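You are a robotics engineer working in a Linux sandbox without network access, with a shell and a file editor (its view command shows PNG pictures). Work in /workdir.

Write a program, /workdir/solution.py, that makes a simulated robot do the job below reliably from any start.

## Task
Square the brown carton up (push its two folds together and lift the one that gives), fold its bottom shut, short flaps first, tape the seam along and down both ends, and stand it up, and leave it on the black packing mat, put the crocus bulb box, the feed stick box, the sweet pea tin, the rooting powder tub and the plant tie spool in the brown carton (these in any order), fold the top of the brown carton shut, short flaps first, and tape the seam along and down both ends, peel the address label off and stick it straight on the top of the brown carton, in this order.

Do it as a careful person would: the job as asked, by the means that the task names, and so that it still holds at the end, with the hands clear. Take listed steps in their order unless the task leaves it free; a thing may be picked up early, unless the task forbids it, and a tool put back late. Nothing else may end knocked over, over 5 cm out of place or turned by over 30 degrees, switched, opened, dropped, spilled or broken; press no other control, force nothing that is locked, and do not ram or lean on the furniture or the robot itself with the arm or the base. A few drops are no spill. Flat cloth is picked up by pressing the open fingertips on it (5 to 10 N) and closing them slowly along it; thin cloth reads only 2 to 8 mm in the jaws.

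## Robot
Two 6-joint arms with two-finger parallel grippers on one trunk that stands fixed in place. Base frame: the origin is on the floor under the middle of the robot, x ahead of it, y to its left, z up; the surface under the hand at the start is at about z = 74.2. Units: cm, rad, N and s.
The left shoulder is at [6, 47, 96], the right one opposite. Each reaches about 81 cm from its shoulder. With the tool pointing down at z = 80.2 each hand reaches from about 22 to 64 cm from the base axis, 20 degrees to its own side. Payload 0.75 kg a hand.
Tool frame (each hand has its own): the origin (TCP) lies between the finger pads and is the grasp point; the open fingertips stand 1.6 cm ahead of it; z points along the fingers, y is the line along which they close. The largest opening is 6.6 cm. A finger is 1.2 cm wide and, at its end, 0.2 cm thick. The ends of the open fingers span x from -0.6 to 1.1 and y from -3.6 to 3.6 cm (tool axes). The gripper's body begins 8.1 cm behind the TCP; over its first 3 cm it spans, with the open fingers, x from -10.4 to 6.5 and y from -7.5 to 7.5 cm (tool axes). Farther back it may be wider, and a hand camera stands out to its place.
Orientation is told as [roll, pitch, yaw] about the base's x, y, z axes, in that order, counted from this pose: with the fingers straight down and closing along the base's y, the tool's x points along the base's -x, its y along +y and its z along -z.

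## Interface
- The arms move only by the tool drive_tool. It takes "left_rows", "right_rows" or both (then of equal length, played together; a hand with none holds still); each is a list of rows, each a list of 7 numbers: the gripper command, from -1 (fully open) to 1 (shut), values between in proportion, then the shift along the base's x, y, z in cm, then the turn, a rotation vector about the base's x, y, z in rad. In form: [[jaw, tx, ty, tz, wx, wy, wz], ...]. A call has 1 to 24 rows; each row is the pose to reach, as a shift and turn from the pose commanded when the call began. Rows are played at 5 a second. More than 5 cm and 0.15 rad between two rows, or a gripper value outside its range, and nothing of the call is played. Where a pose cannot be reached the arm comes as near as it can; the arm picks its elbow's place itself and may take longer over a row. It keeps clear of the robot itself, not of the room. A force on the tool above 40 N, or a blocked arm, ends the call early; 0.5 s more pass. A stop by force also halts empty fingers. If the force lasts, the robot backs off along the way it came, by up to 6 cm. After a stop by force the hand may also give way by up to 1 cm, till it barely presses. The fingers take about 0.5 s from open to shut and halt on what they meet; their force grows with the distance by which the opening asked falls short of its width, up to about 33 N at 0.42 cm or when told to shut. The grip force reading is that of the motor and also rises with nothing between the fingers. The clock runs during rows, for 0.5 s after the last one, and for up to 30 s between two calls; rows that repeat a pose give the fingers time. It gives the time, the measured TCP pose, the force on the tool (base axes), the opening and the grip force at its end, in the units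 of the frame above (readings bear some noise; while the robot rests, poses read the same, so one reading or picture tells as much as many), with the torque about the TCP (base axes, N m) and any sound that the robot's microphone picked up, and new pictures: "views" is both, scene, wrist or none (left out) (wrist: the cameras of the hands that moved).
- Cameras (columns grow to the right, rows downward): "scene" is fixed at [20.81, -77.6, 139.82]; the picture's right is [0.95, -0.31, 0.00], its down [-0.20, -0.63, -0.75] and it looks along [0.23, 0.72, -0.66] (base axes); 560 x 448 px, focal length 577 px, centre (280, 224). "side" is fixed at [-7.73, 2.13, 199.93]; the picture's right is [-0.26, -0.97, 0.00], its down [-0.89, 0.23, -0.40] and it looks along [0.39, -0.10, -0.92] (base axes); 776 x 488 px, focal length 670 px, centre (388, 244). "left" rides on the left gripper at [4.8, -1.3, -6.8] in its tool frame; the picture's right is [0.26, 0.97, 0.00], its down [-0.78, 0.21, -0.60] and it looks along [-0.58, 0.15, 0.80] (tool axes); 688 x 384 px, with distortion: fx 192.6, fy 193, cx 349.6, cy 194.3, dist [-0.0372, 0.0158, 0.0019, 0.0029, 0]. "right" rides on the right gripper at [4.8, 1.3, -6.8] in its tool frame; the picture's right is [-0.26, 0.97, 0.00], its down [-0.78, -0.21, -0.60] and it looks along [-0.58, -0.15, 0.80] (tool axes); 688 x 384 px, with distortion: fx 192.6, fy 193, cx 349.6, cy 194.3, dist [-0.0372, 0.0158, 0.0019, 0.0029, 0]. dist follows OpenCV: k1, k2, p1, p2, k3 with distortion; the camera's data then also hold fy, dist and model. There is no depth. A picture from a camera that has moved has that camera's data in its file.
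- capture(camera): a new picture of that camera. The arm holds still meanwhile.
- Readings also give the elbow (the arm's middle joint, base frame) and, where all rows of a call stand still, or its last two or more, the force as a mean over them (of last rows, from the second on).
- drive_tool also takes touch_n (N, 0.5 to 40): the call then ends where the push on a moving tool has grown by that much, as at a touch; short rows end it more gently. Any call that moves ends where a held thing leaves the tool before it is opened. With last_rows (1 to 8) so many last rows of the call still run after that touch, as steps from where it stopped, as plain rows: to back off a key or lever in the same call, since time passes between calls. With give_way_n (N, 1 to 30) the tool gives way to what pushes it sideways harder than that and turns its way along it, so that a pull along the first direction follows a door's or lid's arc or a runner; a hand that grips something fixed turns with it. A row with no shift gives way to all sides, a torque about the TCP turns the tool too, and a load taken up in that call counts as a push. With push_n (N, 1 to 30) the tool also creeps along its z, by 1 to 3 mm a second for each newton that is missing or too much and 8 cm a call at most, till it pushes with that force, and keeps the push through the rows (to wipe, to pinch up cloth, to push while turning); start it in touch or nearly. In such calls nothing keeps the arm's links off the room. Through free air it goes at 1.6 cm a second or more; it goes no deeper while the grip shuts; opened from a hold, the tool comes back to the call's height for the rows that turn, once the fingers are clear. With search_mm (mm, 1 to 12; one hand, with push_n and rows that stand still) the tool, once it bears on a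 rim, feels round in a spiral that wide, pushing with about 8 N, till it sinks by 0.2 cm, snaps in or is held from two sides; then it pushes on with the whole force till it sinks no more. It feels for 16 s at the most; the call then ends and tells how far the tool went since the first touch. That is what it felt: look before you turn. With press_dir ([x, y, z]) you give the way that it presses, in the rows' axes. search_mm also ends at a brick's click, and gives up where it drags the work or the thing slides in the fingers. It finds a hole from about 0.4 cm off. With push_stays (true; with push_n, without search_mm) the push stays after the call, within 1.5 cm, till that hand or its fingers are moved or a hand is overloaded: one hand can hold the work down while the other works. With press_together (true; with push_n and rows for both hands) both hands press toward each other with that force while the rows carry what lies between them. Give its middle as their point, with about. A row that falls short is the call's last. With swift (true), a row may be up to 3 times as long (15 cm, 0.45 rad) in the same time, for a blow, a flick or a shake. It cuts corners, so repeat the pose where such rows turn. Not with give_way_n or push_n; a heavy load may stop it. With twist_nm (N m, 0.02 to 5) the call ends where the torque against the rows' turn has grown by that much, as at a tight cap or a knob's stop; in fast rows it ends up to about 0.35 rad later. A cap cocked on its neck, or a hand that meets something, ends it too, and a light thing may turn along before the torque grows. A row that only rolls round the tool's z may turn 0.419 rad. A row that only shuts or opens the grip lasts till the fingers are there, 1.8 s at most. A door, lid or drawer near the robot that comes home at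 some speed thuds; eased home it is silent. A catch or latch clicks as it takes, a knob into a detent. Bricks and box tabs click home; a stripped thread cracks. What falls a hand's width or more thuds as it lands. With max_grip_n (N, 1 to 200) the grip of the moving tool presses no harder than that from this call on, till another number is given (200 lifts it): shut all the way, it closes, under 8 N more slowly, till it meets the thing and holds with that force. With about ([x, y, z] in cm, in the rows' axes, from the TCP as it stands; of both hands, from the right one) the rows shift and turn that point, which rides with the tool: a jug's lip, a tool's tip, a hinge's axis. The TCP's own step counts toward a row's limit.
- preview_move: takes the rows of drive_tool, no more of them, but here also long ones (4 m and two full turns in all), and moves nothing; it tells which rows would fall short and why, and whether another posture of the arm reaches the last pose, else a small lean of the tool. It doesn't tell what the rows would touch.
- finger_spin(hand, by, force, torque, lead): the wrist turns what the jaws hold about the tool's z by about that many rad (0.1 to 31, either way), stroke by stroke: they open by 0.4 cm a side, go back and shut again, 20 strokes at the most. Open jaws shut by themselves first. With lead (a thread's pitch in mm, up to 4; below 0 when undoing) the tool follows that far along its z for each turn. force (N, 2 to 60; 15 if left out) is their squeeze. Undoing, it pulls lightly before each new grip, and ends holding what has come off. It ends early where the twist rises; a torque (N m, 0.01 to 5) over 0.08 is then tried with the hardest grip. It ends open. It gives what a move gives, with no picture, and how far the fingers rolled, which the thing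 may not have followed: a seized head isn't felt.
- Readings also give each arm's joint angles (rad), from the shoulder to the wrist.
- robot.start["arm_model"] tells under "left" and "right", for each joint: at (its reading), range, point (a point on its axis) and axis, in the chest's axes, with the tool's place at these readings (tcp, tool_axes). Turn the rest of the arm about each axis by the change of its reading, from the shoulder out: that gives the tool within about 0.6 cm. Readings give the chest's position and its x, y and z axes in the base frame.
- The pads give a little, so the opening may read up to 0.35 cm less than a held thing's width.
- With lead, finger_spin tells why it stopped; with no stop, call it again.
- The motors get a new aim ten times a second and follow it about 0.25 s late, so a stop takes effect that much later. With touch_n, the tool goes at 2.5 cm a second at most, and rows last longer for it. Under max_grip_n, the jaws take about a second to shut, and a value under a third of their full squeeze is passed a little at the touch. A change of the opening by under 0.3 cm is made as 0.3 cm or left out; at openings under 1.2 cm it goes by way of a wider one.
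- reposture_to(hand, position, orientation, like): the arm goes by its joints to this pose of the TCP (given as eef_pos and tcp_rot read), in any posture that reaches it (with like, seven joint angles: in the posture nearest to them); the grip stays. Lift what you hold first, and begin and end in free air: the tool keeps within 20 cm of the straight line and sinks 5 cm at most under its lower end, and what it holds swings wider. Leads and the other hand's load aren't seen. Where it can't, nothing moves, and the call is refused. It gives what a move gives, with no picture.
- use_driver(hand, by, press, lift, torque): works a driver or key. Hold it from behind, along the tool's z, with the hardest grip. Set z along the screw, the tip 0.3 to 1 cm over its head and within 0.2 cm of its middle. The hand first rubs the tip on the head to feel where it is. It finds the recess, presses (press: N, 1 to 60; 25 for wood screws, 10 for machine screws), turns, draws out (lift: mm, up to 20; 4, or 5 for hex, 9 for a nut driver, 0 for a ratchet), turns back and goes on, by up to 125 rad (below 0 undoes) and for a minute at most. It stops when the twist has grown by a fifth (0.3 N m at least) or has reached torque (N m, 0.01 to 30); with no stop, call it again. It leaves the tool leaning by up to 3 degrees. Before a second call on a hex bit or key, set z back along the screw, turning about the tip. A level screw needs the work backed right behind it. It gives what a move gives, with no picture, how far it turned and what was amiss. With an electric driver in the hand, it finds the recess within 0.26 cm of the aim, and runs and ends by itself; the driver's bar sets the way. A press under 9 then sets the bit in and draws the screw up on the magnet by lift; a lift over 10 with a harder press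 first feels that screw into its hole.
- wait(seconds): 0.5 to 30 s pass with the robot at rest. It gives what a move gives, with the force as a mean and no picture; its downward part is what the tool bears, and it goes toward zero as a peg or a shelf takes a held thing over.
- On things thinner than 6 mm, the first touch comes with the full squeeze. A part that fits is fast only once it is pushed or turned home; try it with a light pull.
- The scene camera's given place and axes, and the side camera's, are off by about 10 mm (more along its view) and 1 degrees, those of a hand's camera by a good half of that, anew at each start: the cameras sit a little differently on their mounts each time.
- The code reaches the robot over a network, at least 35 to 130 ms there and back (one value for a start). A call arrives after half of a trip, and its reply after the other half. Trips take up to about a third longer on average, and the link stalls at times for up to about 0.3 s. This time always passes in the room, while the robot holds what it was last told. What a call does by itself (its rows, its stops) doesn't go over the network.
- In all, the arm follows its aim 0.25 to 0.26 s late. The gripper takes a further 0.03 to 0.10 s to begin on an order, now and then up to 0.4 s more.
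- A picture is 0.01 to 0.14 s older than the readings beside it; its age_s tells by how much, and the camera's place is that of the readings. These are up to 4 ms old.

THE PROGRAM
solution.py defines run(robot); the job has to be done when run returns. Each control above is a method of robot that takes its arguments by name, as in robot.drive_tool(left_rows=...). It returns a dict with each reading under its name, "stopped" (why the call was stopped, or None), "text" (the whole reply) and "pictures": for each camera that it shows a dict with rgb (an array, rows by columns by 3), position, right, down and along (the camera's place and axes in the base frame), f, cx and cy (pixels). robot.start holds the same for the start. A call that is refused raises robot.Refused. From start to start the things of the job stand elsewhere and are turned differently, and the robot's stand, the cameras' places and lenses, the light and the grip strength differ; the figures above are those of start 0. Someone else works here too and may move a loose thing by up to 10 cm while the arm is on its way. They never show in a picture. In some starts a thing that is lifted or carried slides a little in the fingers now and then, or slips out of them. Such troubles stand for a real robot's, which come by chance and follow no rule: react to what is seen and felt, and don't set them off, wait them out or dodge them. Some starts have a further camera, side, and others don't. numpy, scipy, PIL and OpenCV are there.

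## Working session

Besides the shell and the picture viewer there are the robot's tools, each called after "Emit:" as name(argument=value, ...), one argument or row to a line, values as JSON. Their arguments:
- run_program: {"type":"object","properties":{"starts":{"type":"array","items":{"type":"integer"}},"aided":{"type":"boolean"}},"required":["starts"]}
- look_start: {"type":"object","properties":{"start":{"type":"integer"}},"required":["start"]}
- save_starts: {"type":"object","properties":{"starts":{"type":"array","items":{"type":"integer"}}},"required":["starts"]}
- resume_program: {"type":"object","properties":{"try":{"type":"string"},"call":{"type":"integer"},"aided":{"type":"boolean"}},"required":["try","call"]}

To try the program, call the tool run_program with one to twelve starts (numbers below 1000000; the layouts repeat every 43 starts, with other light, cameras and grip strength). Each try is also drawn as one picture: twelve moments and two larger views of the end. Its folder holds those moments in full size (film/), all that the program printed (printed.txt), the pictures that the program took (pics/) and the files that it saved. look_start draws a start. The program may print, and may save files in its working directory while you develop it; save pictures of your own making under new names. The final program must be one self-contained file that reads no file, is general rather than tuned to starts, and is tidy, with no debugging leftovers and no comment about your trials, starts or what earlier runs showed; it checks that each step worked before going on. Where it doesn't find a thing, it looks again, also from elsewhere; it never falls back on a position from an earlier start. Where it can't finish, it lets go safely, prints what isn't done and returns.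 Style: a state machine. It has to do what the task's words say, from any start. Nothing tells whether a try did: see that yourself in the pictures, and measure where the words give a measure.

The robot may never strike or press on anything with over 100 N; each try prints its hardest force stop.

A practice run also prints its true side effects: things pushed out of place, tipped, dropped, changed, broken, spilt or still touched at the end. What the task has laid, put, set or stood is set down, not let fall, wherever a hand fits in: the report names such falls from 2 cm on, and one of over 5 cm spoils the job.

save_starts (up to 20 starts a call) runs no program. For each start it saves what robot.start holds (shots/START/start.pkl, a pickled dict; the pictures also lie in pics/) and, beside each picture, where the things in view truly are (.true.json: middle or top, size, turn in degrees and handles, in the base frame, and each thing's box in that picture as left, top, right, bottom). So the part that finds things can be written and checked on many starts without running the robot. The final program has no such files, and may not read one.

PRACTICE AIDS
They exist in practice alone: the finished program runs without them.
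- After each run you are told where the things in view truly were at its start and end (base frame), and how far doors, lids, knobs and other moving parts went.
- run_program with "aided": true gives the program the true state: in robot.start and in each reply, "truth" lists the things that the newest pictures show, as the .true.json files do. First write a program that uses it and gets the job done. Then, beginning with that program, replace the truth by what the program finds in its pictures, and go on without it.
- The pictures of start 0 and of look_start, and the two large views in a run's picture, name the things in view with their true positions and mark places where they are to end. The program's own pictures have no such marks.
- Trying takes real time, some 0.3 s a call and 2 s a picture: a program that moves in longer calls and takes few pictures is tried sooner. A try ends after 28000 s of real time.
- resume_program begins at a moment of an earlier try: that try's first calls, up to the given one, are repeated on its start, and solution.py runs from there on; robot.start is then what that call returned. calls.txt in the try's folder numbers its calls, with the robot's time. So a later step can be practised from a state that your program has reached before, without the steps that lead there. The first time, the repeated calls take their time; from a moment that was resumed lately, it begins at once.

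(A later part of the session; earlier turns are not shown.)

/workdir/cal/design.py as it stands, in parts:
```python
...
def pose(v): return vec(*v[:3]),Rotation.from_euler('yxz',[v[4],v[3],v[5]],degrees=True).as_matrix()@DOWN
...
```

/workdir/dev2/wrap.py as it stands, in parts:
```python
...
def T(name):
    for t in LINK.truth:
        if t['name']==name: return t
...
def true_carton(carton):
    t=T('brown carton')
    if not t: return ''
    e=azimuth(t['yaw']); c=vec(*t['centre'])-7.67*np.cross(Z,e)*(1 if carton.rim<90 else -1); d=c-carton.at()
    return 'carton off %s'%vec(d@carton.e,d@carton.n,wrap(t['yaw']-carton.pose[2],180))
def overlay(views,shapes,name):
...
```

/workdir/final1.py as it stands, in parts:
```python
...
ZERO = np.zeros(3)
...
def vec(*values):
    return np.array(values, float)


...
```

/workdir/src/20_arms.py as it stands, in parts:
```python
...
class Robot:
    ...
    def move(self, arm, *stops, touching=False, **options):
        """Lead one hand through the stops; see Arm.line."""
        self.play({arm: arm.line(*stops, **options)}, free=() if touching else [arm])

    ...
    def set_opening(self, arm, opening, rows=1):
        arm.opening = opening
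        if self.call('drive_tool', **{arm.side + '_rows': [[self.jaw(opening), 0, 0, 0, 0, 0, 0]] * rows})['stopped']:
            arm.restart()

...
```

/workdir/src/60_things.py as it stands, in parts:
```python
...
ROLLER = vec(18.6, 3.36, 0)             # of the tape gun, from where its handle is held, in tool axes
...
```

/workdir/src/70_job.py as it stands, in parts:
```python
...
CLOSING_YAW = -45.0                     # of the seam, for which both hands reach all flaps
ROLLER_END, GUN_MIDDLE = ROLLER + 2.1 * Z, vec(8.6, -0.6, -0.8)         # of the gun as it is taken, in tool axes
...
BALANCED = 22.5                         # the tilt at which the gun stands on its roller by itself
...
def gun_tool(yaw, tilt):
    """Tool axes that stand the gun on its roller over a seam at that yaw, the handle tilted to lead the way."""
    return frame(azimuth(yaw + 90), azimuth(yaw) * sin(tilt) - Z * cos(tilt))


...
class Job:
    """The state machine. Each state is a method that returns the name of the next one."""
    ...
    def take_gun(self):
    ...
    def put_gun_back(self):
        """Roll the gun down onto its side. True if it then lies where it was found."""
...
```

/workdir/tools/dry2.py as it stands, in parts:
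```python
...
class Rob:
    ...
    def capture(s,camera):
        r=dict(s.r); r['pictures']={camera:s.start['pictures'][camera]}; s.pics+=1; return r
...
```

```bash
cd /workdir; sed -n '/ seal$/,$p' runs/204_start137/log.txt | cut -c1-135 | grep -E "inhand|looked|seal|gun|lags|STOP|up " | sed -E 's/carton off//; s/ +/ /g'
```

```text
== #147 t246 r169 seal
#163 see tape gun [ 62. -40.2 4.2] q1.7 moved 0.1 None
#166 gun r[-0.1 -0. 0. ] F[-2 -2 6] w2.2 _[44.5 -6. 86.8] y136 t90 bbf90 bw92 fbf90 lbf93 rbf95 rw87
#172 up r[-0.3 0.1 -0.7] F[ 0 0 -9] w1.9 _[44.5 -6. 86.8] y136 t90 bbf90 bw92 fbf90 lbf93 rbf94 rw87
#172 inhand h[-4. -0.1 -2.2] c[ 5.2 -1.7 -0.8] lean 7.4 w1.92 roll 10.5
#175 looked 7.7 x0.0z-2.0 h[-4.1 0. -2.2] c[ 5.1 -1.7 -0.8] lean 7.1 w1.86
seal: the tape gun sits askew in the hand
#190 see tape gun [ 62.1 -40.9 3.1] q1.6 moved 0.7 None
 #203 MOVED brown carton by [-0.9 -0.5 0. 1. 0. ] in seal>fold_long_flaps
#216 see tape gun [ 62.1 -40.9 3.1] q1.7 moved 0.0 None
#220 gun r[0.3 0. 0.2] F[-4 1 2] w2.2 _[44.2 -6. 86.8] y137 t90 bbf90 bw92 fbf90 lbf93 rbf94 rw87
#226 up r[-0.4 -0.1 -0.7] F[-1 0 -9] w2.2 _[44.2 -6. 86.8] y137 t90 bbf90 bw92 fbf90 lbf93 rbf94 rw87
#226 inhand h[-5. 0.1 -0.8] c[ 4.4 -1.7 -0.5] lean 0.6 w2.18 roll 10.5
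#229 looked 1.8 x-0.4z-1.2 h[-5.2 0.1 -0.9] c[ 4.2 -1.6 -0.6] lean 0.8 w2.18
#lags 12.399999999999995 [-2 -2 -2 -2 -1 3]
#262 looked 1.7 x-0.3z-1.3 h[-5. 0.1 -0.9] c[ 4.3 -1.8 -0.6] lean 0.7 w2.18
#279 inhand h[-5.1 0.1 -1.1] c[ 4.1 -1.7 -0.8] lean 0.3 w2.18
#lags 12.799999999999994 [-3 -2 -2 -2 -3 -1 2 4]
== #299 t466 r339 put_gun_away
#310 see tape gun [ 61.6 -39.7 4.3] q1.8 moved 0.7 None
```

```bash
cd /workdir; sed -n 150,226p runs/203_start137/calls.txt | awk '{printf "%s:%s%s ", $1,$2,substr($4,1,1)}'; echo; sed -n 296,312p runs/204_start137/calls.txt | awk '{printf "%s:%s%s ", $1,$2,substr($4,1,1)}'; python3 -c "
import cv2,numpy as np
d='runs/203_start137/pics/'
ims=[cv2.resize(cv2.imread(d+n+'.png'),(600,350)) for n in ('203_left','221_left','259_right','261_side')]
cv2.imwrite('tmp/a.png',np.vstack([np.hstack(ims[:2]),np.hstack(ims[2:])]))"
```

```text
150:263.4d 151:265.6d 152:269.4d 153:271.8d 154:273.4d 155:276.2d 156:276.2c 157:276.3c 158:276.4c 159:279.7d 160:283.6r 161:285.4d 162:285.4c 163:287.1d 164:288.7d 165:289.5d 166:290.3d 167:291.4d 168:296.8d 169:299.0d 170:300.0d 171:302.7d 172:303.9d 173:304.9d 174:307.3d 175:307.4c 176:310.6d 177:311.3d 178:312.1d 179:313.5d 180:314.3d 181:315.0d 182:315.8d 183:316.6d 184:317.4d 185:318.1d 186:319.3d 187:320.3d 188:321.2d 189:323.0d 190:324.0d 191:329.0d 192:329.0c 193:331.7d 194:334.1d 195:335.9d 196:340.6d 197:345.8d 198:347.0d 199:348.4d 200:353.6d 201:355.3d 202:356.1d 203:356.9d 204:357.6d 205:358.4d 206:359.2d 207:360.0d 208:361.9d 209:362.9d 210:368.3d 211:370.7d 212:372.1d 213:373.5d 214:380.6d 215:382.7d 216:383.5d 217:385.7d 218:386.6d 219:387.5d 220:392.1d 221:396.2r 222:400.1d 223:400.9r 224:401.7r 225:404.6d 226:404.6c 
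296:463.8d 297:466.1d 298:466.2c 299:466.3c 300:467.7d 301:469.0d 302:475.4d 303:476.8d 304:482.2d 305:484.3d 306:485.6d 307:487.6d 308:488.8d 309:490.4d 310:490.5c 311:492.7d 312:496.6r 
```

View /workdir/tmp/a.png

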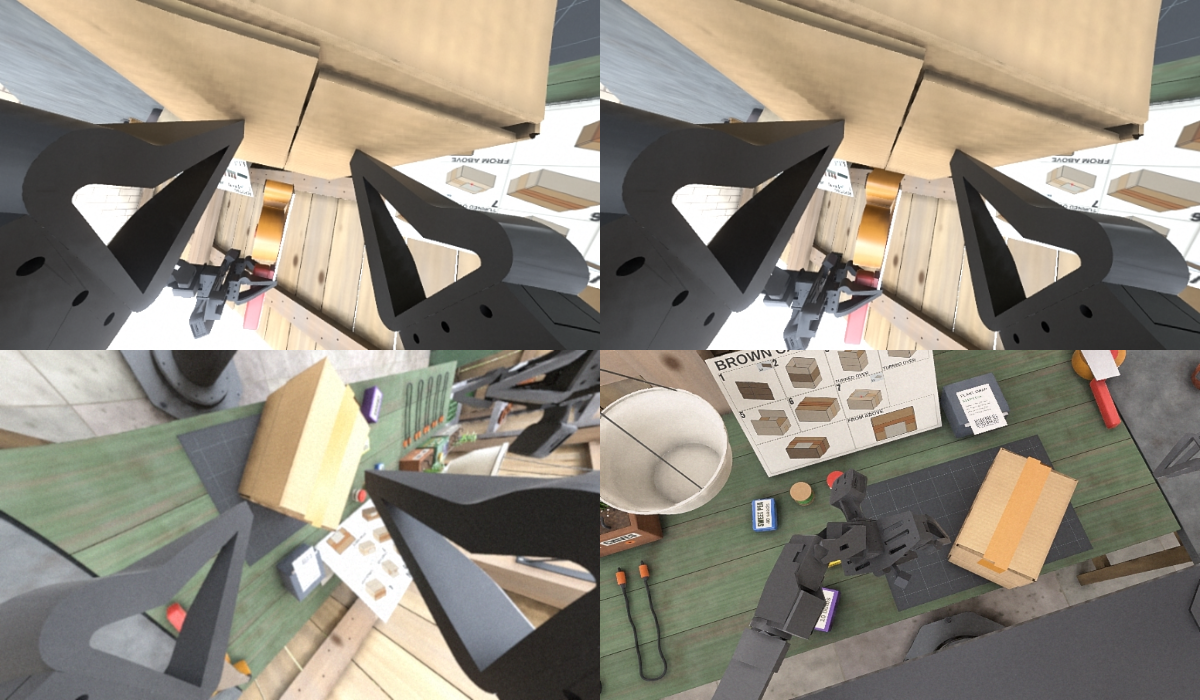

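```bash
cd /workdir; cat > tmp/guns.py <<'EOF'


def ih(tag):
    LINK.capture(camera='right'); g=T('red tape gun'); R=JOB.right
    if not g: return print(tag,'-')
    h=(vec(*g['handles'][0])-R.p)@R.tool; c=(vec(*g['centre'])-R.p)@R.tool; d=c-h
    print('#%d %-6s h%s lean %5.1f dy%.2f w%.2f hz%.2f cz%.2f tilt%.0f off%s F%s'%(LINK.n,tag,h,np.degrees((d[2]-0.23)/9.35),d[1],R.width,g['handles'][0][2],g['centre'][2],g['tilt'],(R.at-R.wanted)@R.tool,np.round(LINK.last['right_contact_force'])))
def regrip(self):
    robot, right = self.robot, self.right
    ih('before')
    robot.set_opening(right, 2.8)
    ih('open')
    right.point, right.load = vec(ROLLER[0], 0, -0.8), (0.001, ZERO)
    tool = gun_tool(CLOSING_YAW, BALANCED)
    robot.move(right, *[(right.wanted + tool @ vec(along, 0, deeper), tool) for along, deeper in
                        ((-0.6, 0.4), (0.6, 1), (-0.6, 1.4), (0.6, 1.3), (0, 1.2))], step=0.7, touching=True)
    ih('wrig')
    robot.set_opening(right, 0, rows=2)
    right.point = ROLLER_END
Job.regrip=regrip
def x_guns(self):
    for k in range(5):
        try:
            self.take_gun(); ih('UP')
        except Failed as e: print('fail',e)
        self.put_gun_back()
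    return 'done'
_sv=Job.survey
def survey(self):
    _sv(self); self.carton.pose[:2]=self.spot[:2]; return 'x_guns'
Job.survey=survey
EOF
./mk QUIET=2 SIDE=1 tmp/guns.py
```

```text
(no output)
```

Emit:
run_program(
  starts=[137,139,41,136],
  aided=true,
)

```text
start 137: the program ran to its end; ended at 247 s after 157 calls; force stops 0; side effects: none; picture: runs/205_start137/film.png
truly, at the start (base frame, cm): brown carton middle [43.5, 0.5, 74.4], turned -90.0 degrees; black packing mat top [43.5, -7.0, 74.2], turned 90.0 degrees; crocus bulb box middle [33.1, 24.5, 76.0], turned 45.0 degrees; brown carton inside top [39.0, 0.5, 82.0], turned -90.0 degrees; feed stick box middle [45.0, 22.5, 75.2], turned -87.0 degrees; sweet pea tin middle [62.1, 8.4, 75.1], turned -88.0 degrees; rooting powder tub middle [61.2, 18.4, 76.0], turned -54.0 degrees; plant tie spool middle [61.0, 26.7, 76.0], turned -120.0 degrees; address label middle [66.5, -17.0, 81.5], turned -90.0 degrees; hanging planter middle [62.0, 41.0, 121.1], turned 90.0 degrees; brown carton back bottom flap middle [34.6, -14.5, 75.3], turned to 0.0 degrees (shut 90.0, open 0.0); brown carton front bottom flap middle [34.6, 0.5, 74.4], turned to 0.0 degrees (shut 90.0, open 0.0); brown carton left bottom flap middle [35.0, 4.0, 75.0], turned to 0.0 degrees (shut 90.0, open 0.0); brown carton back wall middle [43.5, -14.5, 75.3], turned to 178.0 degrees (shut 90.0, open 0.0); brown carton left wall middle [43.5, 4.0, 75.0], turned to 2.0 degrees (shut 90.0, open 0.0); brown carton back top flap middle [52.4, -14.5, 75.3], turned to 0.0 degrees (shut 90.0, open 0.0)
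truly, at the end (base frame, cm): black packing mat top [43.5, -7.0, 74.2], turned 90.0 degrees; crocus bulb box middle [33.1, 24.5, 76.0], turned 45.0 degrees; brown carton inside top [39.0, 0.5, 82.0], turned -90.0 degrees; feed stick box middle [45.0, 22.5, 75.2], turned -87.0 degrees; sweet pea tin middle [62.1, 8.4, 75.1], turned -88.0 degrees; rooting powder tub middle [61.2, 18.4, 76.0], turned -54.0 degrees; plant tie spool middle [61.0, 26.7, 76.0], turned -120.0 degrees; address label middle [66.5, -17.0, 81.5], turned -90.0 degrees; red tape gun middle [47.8, -36.1, 76.9], turned 4.0 degrees; brown carton right wall middle [43.5, -18.0, 74.6], turned to 2.0 degrees (shut 90.0, open 0.0); brown carton right top flap middle [52.0, -18.0, 74.6], turned to -0.0 degrees (shut 90.0, open 0.0); brown carton back wall middle [43.5, -14.5, 75.3], turned to 178.0 degrees (shut 90.0, open 0.0); brown carton right bottom flap middle [35.0, -18.0, 74.6], turned to -0.0 degrees (shut 90.0, open 0.0); brown carton back top flap middle [52.4, -14.5, 75.3], turned to 0.0 degrees (shut 90.0, open 0.0); brown carton back bottom flap middle [34.6, -14.5, 75.3], turned to 0.0 degrees (shut 90.0, open 0.0); label feeder middle [69.1, -17.0, 77.7], turned -90.0 degrees
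truly, parts that move: brown carton back bottom flap turns from 90 (shut) to 0 (open) degrees: 0 at the start, 0 to 0 on the way, 0 at the end; brown carton front bottom flap turns from 90 (shut) to 0 (open) degrees: 0 at the start, 0 to 0 on the way, 0 at the end; brown carton left bottom flap turns from 90 (shut) to 0 (open) degrees: 0 at the start, 0 to 0 on the way, 0 at the end; brown carton back wall turns from 90 (shut) to 0 (open) degrees: 178 at the start, 178 to 178 on the way, 178 at the end; brown carton left wall turns from 90 (shut) to 0 (open) degrees: 2 at the start, 2 to 2 on the way, 2 at the end; brown carton back top flap turns from 90 (shut) to 0 (open) degrees: 0 at the start, 0 to 0 on the way, 0 at the end; brown carton left top flap turns from 90 (shut) to 0 (open) degrees: 0 at the start, 0 to 0 on the way, 0 at the end; brown carton right bottom flap turns from 90 (shut) to 0 (open) degrees: -0 at the start, -0 to -0 on the way, -0 at the end
18:30:01 end #157 t247 real 241

start 139: the program ran to its end; ended at 254 s after 160 calls; force stops 0; side effects: none; picture: runs/205_start139/film.png
truly, at the start (base frame, cm): brown carton middle [38.5, -9.5, 74.4], turned -90.0 degrees; black packing mat top [38.5, -17.0, 74.2], turned 90.0 degrees; crocus bulb box middle [31.0, 12.0, 76.0], turned -87.0 degrees; brown carton inside top [34.0, -9.5, 82.0], turned -90.0 degrees; feed stick box middle [40.1, 20.9, 75.2], turned 173.0 degrees; sweet pea tin middle [49.3, 7.8, 75.2], turned 139.0 degrees; rooting powder tub middle [39.4, 11.2, 76.0], turned -33.0 degrees; plant tie spool middle [58.2, 9.9, 76.0], turned 96.0 degrees; address label middle [61.5, -27.0, 81.5], turned -90.0 degrees; brown carton front bottom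 flap middle [29.6, -9.5, 74.4], turned to 0.0 degrees (shut 90.0, open 0.0); brown carton left bottom flap middle [30.0, -6.0, 75.0], turned to 0.0 degrees (shut 90.0, open 0.0); brown carton left wall middle [38.5, -6.0, 75.0], turned to 2.0 degrees (shut 90.0, open 0.0); brown carton back bottom flap middle [29.6, -24.5, 75.3], turned to 0.0 degrees (shut 90.0, open 0.0); brown carton back wall middle [38.5, -24.5, 75.3], turned to 178.0 degrees (shut 90.0, open 0.0); brown carton left top flap middle [47.0, -6.0, 75.0], turned to 0.0 degrees (shut 90.0, open 0.0); brown carton front top flap middle [47.4, -9.5, 74.4], turned to 0.0 degrees (shut 90.0, open 0.0)
truly, at the end (base frame, cm): black packing mat top [38.5, -17.0, 74.2], turned 90.0 degrees; crocus bulb box middle [31.0, 12.0, 76.0], turned -87.0 degrees; brown carton inside top [34.0, -9.5, 82.0], turned -90.0 degrees; feed stick box middle [40.1, 20.9, 75.2], turned 173.0 degrees; sweet pea tin middle [49.3, 7.8, 75.2], turned 139.0 degrees; rooting powder tub middle [39.4, 11.2, 76.0], turned -33.0 degrees; plant tie spool middle [58.2, 9.9, 76.0], turned 96.0 degrees; address label middle [61.5, -27.0, 81.5], turned -90.0 degrees; red tape gun middle [46.5, -45.3, 76.9], turned 3.0 degrees; brown carton right top flap middle [47.0, -28.0, 74.6], turned to -0.0 degrees (shut 90.0, open 0.0); brown carton right wall middle [38.5, -28.0, 74.6], turned to 2.0 degrees (shut 90.0, open 0.0); hanging planter middle [57.0, 31.0, 121.1], turned 90.0 degrees; brown carton back top flap middle [47.4, -24.5, 75.3], turned to 0.0 degrees (shut 90.0, open 0.0); brown carton back wall middle [38.5, -24.5, 75.3], turned to 178.0 degrees (shut 90.0, open 0.0); brown carton right bottom flap middle [30.0, -28.0,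 74.6], turned to -0.0 degrees (shut 90.0, open 0.0); label feeder middle [64.1, -27.0, 77.7], turned -90.0 degrees
truly, parts that move: brown carton front bottom flap turns from 90 (shut) to 0 (open) degrees: 0 at the start, 0 to 0 on the way, 0 at the end; brown carton left bottom flap turns from 90 (shut) to 0 (open) degrees: 0 at the start, 0 to 0 on the way, 0 at the end; brown carton left wall turns from 90 (shut) to 0 (open) degrees: 2 at the start, 2 to 2 on the way, 2 at the end; brown carton back bottom flap turns from 90 (shut) to 0 (open) degrees: 0 at the start, 0 to 0 on the way, 0 at the end; brown carton back wall turns from 90 (shut) to 0 (open) degrees: 178 at the start, 178 to 178 on the way, 178 at the end; brown carton left top flap turns from 90 (shut) to 0 (open) degrees: 0 at the start, 0 to 0 on the way, 0 at the end; brown carton front top flap turns from 90 (shut) to 0 (open) degrees: 0 at the start, 0 to 0 on the way, 0 at the end; brown carton back top flap turns from 90 (shut) to 0 (open) degrees: 0 at the start, 0 to 0 on the way, 0 at the end
18:30:01 end #160 t254 real 241

start 41: the program ran to its end; ended at 118 s after 69 calls; force stops 0; side effects: none; picture: runs/205_start41/film.png
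truly, at the start (base frame, cm): brown carton middle [39.9, -6.7, 74.4], turned -110.0 degrees; black packing mat top [38.5, -12.0, 74.2], turned 90.0 degrees; crocus bulb box middle [31.4, 28.7, 76.0], turned -75.0 degrees; brown carton inside top [35.7, -5.2, 82.0], turned -110.0 degrees; feed stick box middle [39.8, 18.3, 75.2], turned -87.0 degrees; sweet pea tin middle [52.8, 22.1, 75.1], turned 161.0 degrees; rooting powder tub middle [29.7, 18.3, 76.0], turned -88.0 degrees; plant tie spool middle [56.1, 12.3, 76.0], turned -142.0 degrees; address label middle [57.7, -25.3, 81.5], turned -82.0 degrees; brown carton back wall middle [34.7, -20.8, 75.3], turned to 178.0 degrees (shut 90.0, open 0.0); brown carton back top flap middle [43.0, -23.9, 75.3], turned to 0.0 degrees (shut 90.0, open 0.0); brown carton back bottom flap middle [26.3, -17.7, 75.3], turned to 0.0 degrees (shut 90.0, open 0.0); brown carton front top flap middle [48.2, -9.8, 74.4], turned to 0.0 degrees (shut 90.0, open 0.0); brown carton left wall middle [41.1, -3.4, 75.0], turned to 2.0 degrees (shut 90.0, open 0.0); brown carton left top flap middle [49.1, -6.4, 75.0], turned to 0.0 degrees (shut 90.0, open 0.0); brown carton front bottom flap middle [31.5, -3.7, 74.4], turned to 0.0 degrees (shut 90.0, open 0.0)
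truly, at the end (base frame, cm): black packing mat top [38.5, -12.0, 74.2], turned 90.0 degrees; crocus bulb box middle [31.4, 28.7, 76.0], turned -75.0 degrees; brown carton inside top [35.7, -5.2, 82.0], turned -110.0 degrees; feed stick box middle [39.8, 18.3, 75.2], turned -87.0 degrees; sweet pea tin middle [52.8, 22.1, 75.1], turned 161.0 degrees; rooting powder tub middle [29.7, 18.3, 76.0], turned -88.0 degrees; plant tie spool middle [56.1, 12.3, 76.0], turned -142.0 degrees; address label middle [57.7, -25.3, 81.5], turned -82.0 degrees; red tape gun middle [61.1, -52.6, 82.7], turned 26.0 degrees; hanging planter middle [57.0, 36.0, 121.1], turned 90.0 degrees; label feeder middle [60.3, -24.9, 77.7], turned -82.0 degrees; brown carton back top flap middle [43.0, -23.9, 75.3], turned to 0.0 degrees (shut 90.0, open 0.0); terracotta windowsill pot middle [55.0, -79.0, 79.0], turned -75.0 degrees; tube plug middle [49.6, 59.4, 74.7], turned -90.0 degrees; brown carton back wall middle [34.7, -20.8, 75.3], turned to 178.0 degrees (shut 90.0, open 0.0); brown carton right bottom flap middle [25.5, -21.1, 74.6], turned to -0.0 degrees (shut 90.0, open 0.0)
truly, parts that move: brown carton back wall turns from 90 (shut) to 0 (open) degrees: 178 at the start, 178 to 178 on the way, 178 at the end; brown carton back top flap turns from 90 (shut) to 0 (open) degrees: 0 at the start, 0 to 0 on the way, 0 at the end; brown carton back bottom flap turns from 90 (shut) to 0 (open) degrees: 0 at the start, 0 to 0 on the way, 0 at the end; brown carton front top flap turns from 90 (shut) to 0 (open) degrees: 0 at the start, 0 to 0 on the way, 0 at the end; brown carton left wall turns from 90 (shut) to 0 (open) degrees: 2 at the start, 2 to 2 on the way, 2 at the end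; brown carton left top flap turns from 90 (shut) to 0 (open) degrees: 0 at the start, 0 to 0 on the way, 0 at the end; brown carton front bottom flap turns from 90 (shut) to 0 (open) degrees: 0 at the start, 0 to 0 on the way, 0 at the end; brown carton left bottom flap turns from 90 (shut) to 0 (open) degrees: 0 at the start, 0 to 0 on the way, 0 at the end
18:30:01 fail an arm was stopped (stopped in row 2 (right hand): the held thing left the tool; the commanded pose is now the measured one)
 Traceback Failed an arm was stopped (stopped in row 1 (right hand): the held thing left the tool; the commanded pose is now the measured one) [('x_gun end #69 t118 real 157

start 136: the program ran to its end; ended at 255 s after 154 calls; force stops 0; side effects: none; picture: runs/205_start136/film.png
truly, at the start (base frame, cm): brown carton middle [45.1, -8.2, 74.4], turned -96.0 degrees; black packing mat top [43.5, -17.0, 74.2], turned 90.0 degrees; crocus bulb box middle [34.0, 21.4, 76.0], turned -70.0 degrees; brown carton inside top [40.7, -7.8, 82.0], turned -96.0 degrees; feed stick box middle [44.7, 14.8, 75.2], turned 83.0 degrees; sweet pea tin middle [31.9, 10.6, 75.1], turned 169.0 degrees; rooting powder tub middle [60.3, 17.2, 76.0], turned -147.0 degrees; plant tie spool middle [60.0, -9.9, 76.1], turned -87.0 degrees; address label middle [66.2, -27.8, 81.5], turned -89.0 degrees; cream windowsill pot middle [46.0, -84.0, 79.0], turned -75.0 degrees; brown carton left bottom flap middle [37.0, -3.9, 75.0], turned to 0.0 degrees (shut 90.0, open 0.0); brown carton front bottom flap middle [36.3, -7.3, 74.4], turned to 0.0 degrees (shut 90.0, open 0.0); brown carton left wall middle [45.4, -4.7, 75.0], turned to 2.0 degrees (shut 90.0, open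 0.0); brown carton left top flap middle [53.9, -5.5, 75.0], turned to 0.0 degrees (shut 90.0, open 0.0); slate windowsill pot middle [45.5, -98.0, 79.0], turned -75.0 degrees; hanging planter middle [62.0, 31.0, 121.1], turned 90.0 degrees
truly, at the end (base frame, cm): black packing mat top [43.5, -17.0, 74.2], turned 90.0 degrees; crocus bulb box middle [34.0, 21.4, 76.0], turned -70.0 degrees; brown carton inside top [40.7, -7.8, 82.0], turned -96.0 degrees; feed stick box middle [44.7, 14.8, 75.2], turned 83.0 degrees; sweet pea tin middle [31.9, 10.6, 75.1], turned 169.0 degrees; rooting powder tub middle [60.3, 17.2, 76.0], turned -147.0 degrees; plant tie spool middle [60.0, -9.9, 76.1], turned -87.0 degrees; address label middle [66.2, -27.8, 81.5], turned -89.0 degrees; red tape gun middle [44.6, -48.0, 76.9], turned -5.0 degrees; brown carton right wall middle [43.3, -26.6, 74.6], turned to 2.0 degrees (shut 90.0, open 0.0); brown carton right top flap middle [51.7, -27.4, 74.6], turned to -0.0 degrees (shut 90.0, open 0.0); brown carton right bottom flap middle [34.8, -25.8, 74.6], turned to -0.0 degrees (shut 90.0, open 0.0); brown carton back wall middle [43.6, -23.1, 75.3], turned to 178.0 degrees (shut 90.0, open 0.0); brown carton back top flap middle [52.5, -24.0, 75.3], turned to 0.0 degrees (shut 90.0, open 0.0); brown carton back bottom flap middle [34.8, -22.2, 75.3], turned to 0.0 degrees (shut 90.0, open 0.0); hanging planter middle [62.0, 31.0, 121.1], turned 90.0 degrees
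truly, parts that move: brown carton left bottom flap turns from 90 (shut) to 0 (open) degrees: 0 at the start, 0 to 0 on the way, 0 at the end; brown carton front bottom flap turns from 90 (shut) to 0 (open) degrees: 0 at the start, 0 to 0 on the way, 0 at the end; brown carton left wall turns from 90 (shut) to 0 (open) degrees: 2 at the start, 2 to 2 on the way, 2 at the end; brown carton left top flap turns from 90 (shut) to 0 (open) degrees: 0 at the start, 0 to 0 on the way, 0 at the end; brown carton back bottom flap turns from 90 (shut) to 0 (open) degrees: 0 at the start, 0 to 0 on the way, 0 at the end; brown carton right bottom flap turns from 90 (shut) to 0 (open) degrees: -0 at the start, -0 to -0 on the way, -0 at the end; brown carton back wall turns from 90 (shut) to 0 (open) degrees: 178 at the start, 178 to 178 on the way, 178 at the end; brown carton right wall turns from 90 (shut) to 0 (open) degrees: 2 at the start, 2 to 2 on the way, 2 at the end
18:30:01 end #154 t255 real 243
```

```bash
cd /workdir; cat tmp/guns.py; grep -E "before|open|wrig|UP|fail|STOP" runs/205_start*/log.txt | cut -c1-260
```

```text
def ih(tag):
    LINK.capture(camera='right'); g=T('red tape gun'); R=JOB.right
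    if not g: return print(tag,'-')
    h=(vec(*g['handles'][0])-R.p)@R.tool; c=(vec(*g['centre'])-R.p)@R.tool; d=c-h
    print('#%d %-6s h%s lean %5.1f dy%.2f w%.2f hz%.2f cz%.2f tilt%.0f off%s F%s'%(LINK.n,tag,h,np.degrees((d[2]-0.23)/9.35),d[1],R.width,g['handles'][0][2],g['centre'][2],g['tilt'],(R.at-R.wanted)@R.tool,np.round(LINK.last['right_contact_force'])))
def regrip(self):
    robot, right = self.robot, self.right
    ih('before')
    robot.set_opening(right, 2.8)
    ih('open')
    right.point, right.load = vec(ROLLER[0], 0, -0.8), (0.001, ZERO)
    tool = gun_tool(CLOSING_YAW, BALANCED)
    robot.move(right, *[(right.wanted + tool @ vec(along, 0, deeper), tool) for along, deeper in
                        ((-0.6, 0.4), (0.6, 1), (-0.6, 1.4), (0.6, 1.3), (0, 1.2))], step=0.7, touching=True)
    ih('wrig')
    robot.set_opening(right, 0, rows=2)
    right.point = ROLLER_END
Job.regrip=regrip
def x_guns(self):
    for k in range(5):
        try:
            self.take_gun(); ih('UP')
        except Failed as e: print('fail',e)
        self.put_gun_back()
    return 'done'
_sv=Job.survey
def survey(self):
    _sv(self); self.carton.pose[:2]=self.spot[:2]; return 'x_guns'
Job.survey=survey
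runs/205_start136/log.txt:#38 before h[-4.3  0.1 -0.7] lean  -0.1 dy-1.65 w2.07 hz98.10 cz90.20 tilt90 off[-0.4 -0.6  0.1] F[-0.  1.  4.]
runs/205_start136/log.txt:#40 open   h[-4.6  0.4 -0.8] lean  -0.1 dy-1.94 w2.77 hz98.00 cz90.20 tilt90 off[-0.2 -0.3  0.1] F[ 2. -1.  2.]
runs/205_start136/log.txt:#42 wrig   h[-4.5  0.9 -1. ] lean  -3.9 dy-2.39 w2.81 hz97.70 cz90.20 tilt87 off[-0.3 -0.2  0.4] F[ 4. -1.  0.]
runs/205_start136/log.txt:#45 UP     h[-4.4  0.2 -1. ] lean  -3.6 dy-1.70 w1.87 hz101.60 cz93.60 tilt88 off[ 0.7  0.4 -0.1] F[  0.  -0. -10.]
runs/205_start136/log.txt:#62 before h[-4.4  0.1 -0.7] lean  -1.2 dy-1.75 w2.07 hz98.10 cz90.20 tilt89 off[-0.3 -0.6  0.1] F[2. 0. 4.]
runs/205_start136/log.txt:#64 open   h[-4.5 -0.2 -1.1] lean   0.0 dy-1.70 w2.77 hz98.20 cz90.20 tilt90 off[-0.2 -0.4  0.1] F[ 1. -0.  1.]
runs/205_start136/log.txt:#66 wrig   h[-4.5 -0.2 -1.6] lean  -3.4 dy-1.77 w2.81 hz98.20 cz90.20 tilt87 off[-0.3 -0.2  0.4] F[ 4. -1.  1.]
runs/205_start136/log.txt:#69 UP     h[-4.4  0.2 -1.6] lean  -3.2 dy-1.77 w1.83 hz101.70 cz93.60 tilt86 off[0.6 0.6 0. ] F[ 0.  0. -9.]
runs/205_start136/log.txt:#88 before h[-4.4  0.2 -0.7] lean  -0.8 dy-1.72 w2.07 hz98.10 cz90.20 tilt89 off[-0.4 -0.3  0.1] F[ 2. -1.  2.]
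runs/205_start136/log.txt:#90 open   h[-4.4 -0.2 -1.1] lean   0.1 dy-1.72 w2.77 hz98.20 cz90.20 tilt90 off[-0.4 -0.2  0. ] F[2. 0. 2.]
runs/205_start136/log.txt:#92 wrig   h[-4.5 -0.2 -1.3] lean  -4.4 dy-1.62 w2.81 hz98.20 cz90.20 tilt87 off[-0.3 -0.3  0.5] F[ 5. -1.  0.]
runs/205_start136/log.txt:#95 UP     h[-4.5  0.2 -1.4] lean  -3.8 dy-1.79 w1.83 hz101.80 cz93.70 tilt86 off[0.6 0.5 0. ] F[-0.  0. -8.]
runs/205_start136/log.txt:#114 before h[-4.5  0.2 -0.7] lean  -0.5 dy-1.72 w2.11 hz98.10 cz90.20 tilt90 off[-0.3 -0.7  0.1] F[ 1. -2.  3.]
runs/205_start136/log.txt:#116 open   h[-4.5 -0.2 -0.7] lean   0.1 dy-1.76 w2.81 hz98.10 cz90.20 tilt90 off[-0.2 -0.3 -0. ] F[ 2. -0.  2.]
runs/205_start136/log.txt:#118 wrig   h[-4.5 -0.1 -1.1] lean  -3.6 dy-1.83 w2.81 hz98.10 cz90.20 tilt87 off[-0.3 -0.2  0.4] F[ 4. -1.  1.]
runs/205_start136/log.txt:#121 UP     h[-4.4  0.2 -1.3] lean  -2.2 dy-1.75 w1.87 hz101.70 cz93.60 tilt87 off[ 0.6  0.5 -0.1] F[ 0.  1. -9.]
runs/205_start136/log.txt:#138 before h[-4.4  0.1 -0.7] lean  -0.6 dy-1.70 w2.07 hz98.10 cz90.20 tilt90 off[-0.3 -0.6  0.2] F[2. 1. 5.]
runs/205_start136/log.txt:#140 open   h[-4.5 -0.2 -0.7] lean  -0.7 dy-1.65 w2.77 hz98.20 cz90.20 tilt90 off[-0.2 -0.3  0.1] F[ 0. -1.  2.]
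runs/205_start136/log.txt:#142 wrig   h[-4.6 -0.1 -1. ] lean  -4.0 dy-1.91 w2.81 hz98.10 cz90.20 tilt87 off[-0.2 -0.1  0.5] F[ 3. -2.  1.]
runs/205_start136/log.txt:#145 UP     h[-4.4  0.1 -1. ] lean  -3.7 dy-1.70 w1.87 hz101.70 cz93.60 tilt86 off[0.6 0.7 0. ] F[-1. -0. -9.]
runs/205_start137/log.txt:#39 before h[-4.7  0.  -0.6] lean  -0.0 dy-1.84 w2.18 hz98.10 cz90.20 tilt90 off[-0.  -0.1 -0. ] F[2. 0. 0.]
runs/205_start137/log.txt:#41 open   h[-4.6 -0.3 -0.5] lean  -0.3 dy-1.69 w2.78 hz98.20 cz90.20 tilt90 off[-0.1 -0.1 -0. ] F[0. 1. 3.]
runs/205_start137/log.txt:#43 wrig   h[-4.7 -0.3 -1.3] lean  -2.9 dy-1.74 w2.78 hz98.20 cz90.20 tilt89 off[-0.1 -0.1  0.2] F[ 5. -1. -1.]
runs/205_start137/log.txt:#46 UP     h[-4.5  0.1 -1.4] lean  -2.0 dy-1.81 w1.86 hz101.70 cz93.70 tilt89 off[ 0.7  0.7 -0.2] F[-0. -0. -9.]
runs/205_start137/log.txt:#63 before h[-4.6 -0.  -0.5] lean   0.2 dy-1.77 w2.18 hz98.10 cz90.20 tilt90 off[-0.2 -0.2 -0. ] F[ 1. -0.  3.]
runs/205_start137/log.txt:#65 open   h[-4.5 -0.3 -0.3] lean  -0.1 dy-1.68 w2.78 hz98.20 cz90.20 tilt90 off[-0.3 -0.1  0. ] F[ 3. -1.  2.]
runs/205_start137/log.txt:#67 wrig   h[-4.7 -0.3 -1.6] lean  -0.7 dy-1.69 w2.78 hz98.20 cz90.20 tilt89 off[-0.1 -0.   0.2] F[ 5. -1. -2.]
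runs/205_start137/log.txt:#70 UP     h[-4.2 -0.2 -2.3] lean   6.8 dy-1.72 w2.37 hz101.60 cz93.60 tilt96 off[ 0.6  0.7 -0.2] F[-1. -1. -8.]
runs/205_start137/log.txt:#89 before h[-4.6  0.   0.5] lean  -4.9 dy-1.68 w2.18 hz98.20 cz90.20 tilt88 off[-0.2 -0.4  0. ] F[ 2. -0.  3.]
runs/205_start137/log.txt:#91 open   h[-4.5 -0.2 -0.2] lean  -4.1 dy-1.62 w2.78 hz98.20 cz90.20 tilt90 off[-0.2 -0.3 -0. ] F[1. 0. 2.]
runs/205_start137/log.txt:#93 wrig   h[-4.7 -0.1 -1.1] lean  -5.5 dy-1.69 w2.78 hz98.20 cz90.20 tilt89 off[-0.1 -0.2  0.1] F[ 6. -1.  0.]
runs/205_start137/log.txt:#96 UP     h[-4.6  0.3 -1.1] lean  -5.4 dy-1.79 w1.86 hz101.90 cz93.90 tilt88 off[ 0.6  0.5 -0.2] F[-0. -1. -9.]
runs/205_start137/log.txt:#115 before h[-5.2  0.1 -0.5] lean   0.2 dy-1.72 w2.18 hz98.20 cz90.20 tilt92 off[ 0.3  0.2 -0.2] F[ 4. -1.  0.]
runs/205_start137/log.txt:#117 open   h[-5.  -0.3  0.5] lean  -1.1 dy-1.61 w2.78 hz98.30 cz90.20 tilt90 off[ 0.1  0.2 -0.1] F[ 1. -0. -0.]
runs/205_start137/log.txt:#119 wrig   h[-5.3 -0.1 -0.4] lean  -2.5 dy-1.80 w2.78 hz98.20 cz90.20 tilt90 off[ 0.3  0.4 -0.3] F[ 6. -2. -4.]
runs/205_start137/log.txt:#122 UP     h[-5.2  0.1 -0.6] lean  -0.6 dy-1.71 w2.18 hz102.30 cz94.30 tilt91 off[ 0.7  0.6 -0.4] F[-1.  1. -9.]
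runs/205_start137/log.txt:#141 before h[-4.5 -0.  -0.7] lean  -0.8 dy-1.71 w2.08 hz98.10 cz90.20 tilt89 off[-0.2 -0.3  0. ] F[ 2. -0.  2.]
runs/205_start137/log.txt:#143 open   h[-4.4 -0.4 -0.9] lean   0.0 dy-1.57 w2.78 hz98.20 cz90.20 tilt90 off[-0.2 -0.4  0. ] F[2. 0. 2.]
runs/205_start137/log.txt:#145 wrig   h[-4.6 -0.4 -1.9] lean  -1.5 dy-1.67 w2.78 hz98.20 cz90.20 tilt89 off[-0.2 -0.1  0.1] F[ 5. -1. -1.]
runs/205_start137/log.txt:#148 UP     h[-4.3  0.1 -2.3] lean   1.9 dy-1.76 w1.79 hz101.60 cz93.60 tilt92 off[ 0.6  0.7 -0.2] F[-1.  0. -8.]
runs/205_start139/log.txt:#40 before h[-4.5 -0.3 -0.9] lean  -3.2 dy-1.72 w2.19 hz98.20 cz90.20 tilt88 off[-0.2 -0.5  0.2] F[ 1. -1.  3.]
runs/205_start139/log.txt:#42 open   h[-4.4 -0.8 -1.9] lean  -1.0 dy-1.51 w2.79 hz98.30 cz90.20 tilt90 off[-0.2 -0.5  0.2] F[ 1.  1. -0.]
runs/205_start139/log.txt:#44 wrig   h[-4.4 -0.6 -2.1] lean  -4.7 dy-1.72 w2.81 hz98.20 cz90.20 tilt87 off[-0.3 -0.1  0.4] F[ 4. -1.  1.]
runs/205_start139/log.txt:#47 UP     h[-4.2 -0.3 -2.2] lean  -3.8 dy-1.51 w1.82 hz101.90 cz93.80 tilt87 off[0.5 0.3 0. ] F[-0.  0. -8.]
runs/205_start139/log.txt:#66 before h[-4.2 -0.4 -1.2] lean  -1.8 dy-1.61 w2.09 hz98.10 cz90.20 tilt89 off[-0.3 -0.8  0.1] F[ 1. -0.  3.]
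runs/205_start139/log.txt:#68 open   h[-4.2 -0.8 -1.6] lean  -0.5 dy-1.50 w2.79 hz98.20 cz90.20 tilt90 off[-0.3 -0.8  0.1] F[-0.  1.  1.]
runs/205_start139/log.txt:#70 wrig   h[-4.3 -0.6 -2.2] lean  -3.5 dy-1.81 w2.81 hz98.10 cz90.20 tilt87 off[-0.3 -0.2  0.4] F[ 4. -1.  2.]
runs/205_start139/log.txt:#73 UP     h[-4.2 -0.3 -2.5] lean  -0.1 dy-1.57 w1.82 hz101.90 cz93.70 tilt89 off[ 0.5  0.3 -0.2] F[ 0. -0. -8.]
runs/205_start139/log.txt:#92 before h[-4.3 -0.3 -1.2] lean  -1.0 dy-1.68 w2.09 hz98.10 cz90.20 tilt89 off[-0.3 -0.6  0.2] F[-0.  0.  4.]
runs/205_start139/log.txt:#94 open   h[-4.2 -0.7 -1.4] lean  -1.1 dy-1.53 w2.79 hz98.20 cz90.20 tilt90 off[-0.3 -0.6  0.2] F[0. 1. 1.]
runs/205_start139/log.txt:#96 wrig   h[-4.3 -0.5 -1.9] lean  -3.5 dy-1.85 w2.81 hz98.10 cz90.20 tilt88 off[-0.4  0.   0.4] F[ 4. -1.  1.]
runs/205_start139/log.txt:#99 UP     h[-4.2 -0.3 -2. ] lean  -2.0 dy-1.53 w1.84 hz101.70 cz93.60 tilt88 off[ 0.6  0.6 -0. ] F[-1.  1. -9.]
runs/205_start139/log.txt:#116 before h[-4.3 -0.3 -1.1] lean  -1.3 dy-1.66 w2.11 hz98.10 cz90.20 tilt89 off[-0.4 -0.4  0.3] F[ 2. -1.  4.]
runs/205_start139/log.txt:#118 open   h[-4.2 -0.8 -1.4] lean  -0.6 dy-1.49 w2.81 hz98.20 cz90.20 tilt90 off[-0.4 -0.4  0.3] F[-1.  0. -0.]
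runs/205_start139/log.txt:#120 wrig   h[-4.3 -0.5 -1.9] lean  -3.5 dy-1.68 w2.83 hz98.20 cz90.20 tilt88 off[-0.4 -0.1  0.4] F[3. 1. 1.]
runs/205_start139/log.txt:#123 UP     h[-4.2 -0.3 -2. ] lean  -1.7 dy-1.53 w1.86 hz101.90 cz93.80 tilt88 off[ 0.4  0.4 -0.3] F[ 1.  0. -8.]
runs/205_start139/log.txt:#142 before h[-4.5 -0.3 -0.8] lean  -2.7 dy-1.73 w2.20 hz98.20 cz90.20 tilt88 off[-0.3 -0.2  0.2] F[ 2. -0.  3.]
runs/205_start139/log.txt:#144 open   h[-4.4 -0.8 -1.7] lean  -1.2 dy-1.59 w2.79 hz98.30 cz90.20 tilt90 off[-0.3 -0.2  0.2] F[ 1. -0.  2.]
runs/205_start139/log.txt:#146 wrig   h[-4.3 -0.6 -2.1] lean  -4.2 dy-1.63 w2.83 hz98.20 cz90.20 tilt87 off[-0.4 -0.1  0.4] F[ 4. -0.  0.]
runs/205_start139/log.txt:#149 UP     h[-0.4 -0.5 -3.3] lean   4.6 dy1.56 w2.11 hz98.80 cz89.60 tilt96 off[0.1 0.1 0.1] F[  5.  -4. -15.]
runs/205_start41/log.txt:#38 before h[-4.4  0.  -1. ] lean  -1.0 dy-1.92 w2.07 hz98.00 cz90.20 tilt89 off[-0.2 -0.5  0.2] F[ 2. -1.  4.]
runs/205_start41/log.txt:#40 open   h[-4.4 -0.4 -1.3] lean  -0.2 dy-1.82 w2.78 hz98.10 cz90.20 tilt90 off[-0.2 -0.3  0.1] F[ 1. -0.  2.]
runs/205_start41/log.txt:#42 wrig   h[-4.4 -0.3 -1.6] lean  -3.6 dy-1.81 w2.79 hz98.10 cz90.20 tilt88 off[-0.2 -0.3  0.5] F[ 5. -1. -0.]
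runs/205_start41/log.txt:#45 UP     h[-4.3  0.  -1.7] lean  -2.3 dy-1.80 w1.85 hz101.80 cz93.80 tilt87 off[0.5 0.5 0. ] F[-0.  0. -9.]
runs/205_start41/log.txt:#62 before h[ 1.6 -0.1 -4.1] lean  22.5 dy-0.99 w2.79 hz94.60 cz88.00 tilt53 off[-1.9 -3.2  2.1] F[ 0.  1. 17.]
runs/205_start41/log.txt:#64 open   h[ 0.6  0.1 -1.5] lean  13.0 dy0.78 w3.45 hz92.90 cz84.20 tilt93 off[ 0.1 -0.1 -0.3] F[ 2. -0. -0.]
runs/205_start41/log.txt:#66 wrig   h[ 0.6  0.1 -1.5] lean  18.2 dy0.81 w3.42 hz92.40 cz83.80 tilt92 off[ 0.6  0.6 -0.4] F[ 4. -2. -7.]
runs/205_start41/log.txt:  #68 STOP stopped in row 2 (right hand): the held thing left the tool; the commanded pose is now the measured one
runs/205_start41/log.txt:fail an arm was stopped (stopped in row 2 (right hand): the held thing left the tool; the commanded pose is now the measured one)
runs/205_start41/log.txt:  #69 STOP stopped in row 1 (right hand): the held thing left the tool; the commanded pose is now the measured one
```

```bash
cd /workdir; wc -l src/*; grep -n "def " src/70_job.py
```

```text
   169 src/10_geometry.py
   272 src/20_arms.py
   157 src/30_routes.py
   224 src/40_cameras.py
   169 src/50_vision.py
   228 src/60_things.py
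  1021 src/70_job.py
  2240 total
22:def gun_tool(yaw, tilt):
27:def label_tool(yaw, dip=22.0):
32:def astride(thing, place, turn, pitch, roll=0.0):
39:def survey_goal(arm, x, y, z, roll, pitch, yaw):
45:def furniture(mat):
56:    def __init__(self, link):
71:    def note(self, thing):
74:    def viewpoint(self, arm, target, turn=0.0, distance=35.0):
79:    def look_at(self, target, turn=0.0, arms=None):
90:    def search(self, thing, views):
96:    def see(self, thing, views):
102:    def locate(self, thing, arms=None):
111:    def park(self, *arms):
116:    def survey(self):
151:    def at_fold(self, arm, pose, height=0.0, out=0.0, lean=14.0, along=0.0):
159:    def square_up(self):
166:    def centre_flat_carton(self):
172:        def room(pose, outs, *posture):
181:        def beside(arm, height, out=0.0, force=0.0, share=0.0):
203:    def press_folds(self, lean, height):
215:        def press(force, lift):
231:    def bend_over(self):
237:        def pin(angle):
241:        def corner(angle, down=0.0):
265:    def stand_on_top(self):
292:    def slide_carton(self, end):
297:        def on_wall(arm, share, force=0.0, out=0.0, up=0.0):
313:    def straighten(self):
321:    def fold_short_flaps(self):
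333:    def fold_short_flap(self, which):
340:        def tool(lean):
343:        def on_edge(angle, force=0.0, up=0.0):
359:    def seal(self):
376:    def put_gun_away(self):
385:    def check_tape(self):
395:    def fold_long_flaps(self):
402:        def on_flap(arm, angle, force=0.0, up=0.0, back=0.0, lever=5.8):
409:        def pushing(arm):
414:        def steadying(force=0.0, back=0.0):
437:    def turn_over(self):
446:        def at_corner(arm, middle, axes, pitch, force=10.0, out=0.0):
452:        def hold(steps, **options):
471:    def open_top(self):
476:        def in_flap(arm, angle, force=0.0, up=0.0):
495:    def swing_round(self):
500:        def on_wall(share, up):
520:    def grips(self, arm, thing, place, need, pitches=PITCHES, rolls=(0,), skip=()):
530:    def plan(self, arm, thing, places):
540:    def hover_over(self, arm, thing, grip):
555:    def pick_up(self, arm, thing, grip):
577:    def check_grip(self):
581:    def set_down(self, tip, tool, up=HOVER, width=None):
601:    def bring(self, arm, thing, places):
613:    def look_for(self, thing):
625:    def keep_out(self):
630:    def is_in_the_way(self, thing):
645:    def free_places(self, thing, shunned):
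655:    def move_aside(self, thing, shunned=()):
662:    def clear_round(self, thing):
668:    def make_room(self):
677:    def pack(self):
700:    def rolling_up(self):
710:    def handle_roll(self):
712:        def spare(roll):
716:    def at_handle(self, up=0.0, ahead=0.0, roll=None):
720:    def bend_right_wrist(self, bend):
730:    def hover_over_gun(self):
741:    def regrip(self):
752:    def take_gun(self):
774:    def seat_gun(self, along, ahead, swivel):
779:    def put_gun_back(self):
798:    def on_seam(self, s, up, tilt, down=0.0):
803:    def roll(self, *stops):
810:    def feel_end(self, end, up, tilt):
823:    def tape_end(self, end, first, last):
828:        def on_wall(force, share=0.0):
831:        def stroke(force):
845:    def tape_seam(self):
849:        def roll(*stops):
852:        def goal(*stop):
855:        def steepest(s, up, tilts):
890:    def slide_over(self):
897:    def put_label_on(self):
909:    def peel_label(self):
929:    def lay_label(self):
948:    def on_label(self, s, n, up, opening=3.2):
952:    def press_label(self):
970:    def draw_back(self, arm):
982:    def free_hands(self):
1001:    def step(self, state):
1015:def run(robot):
```

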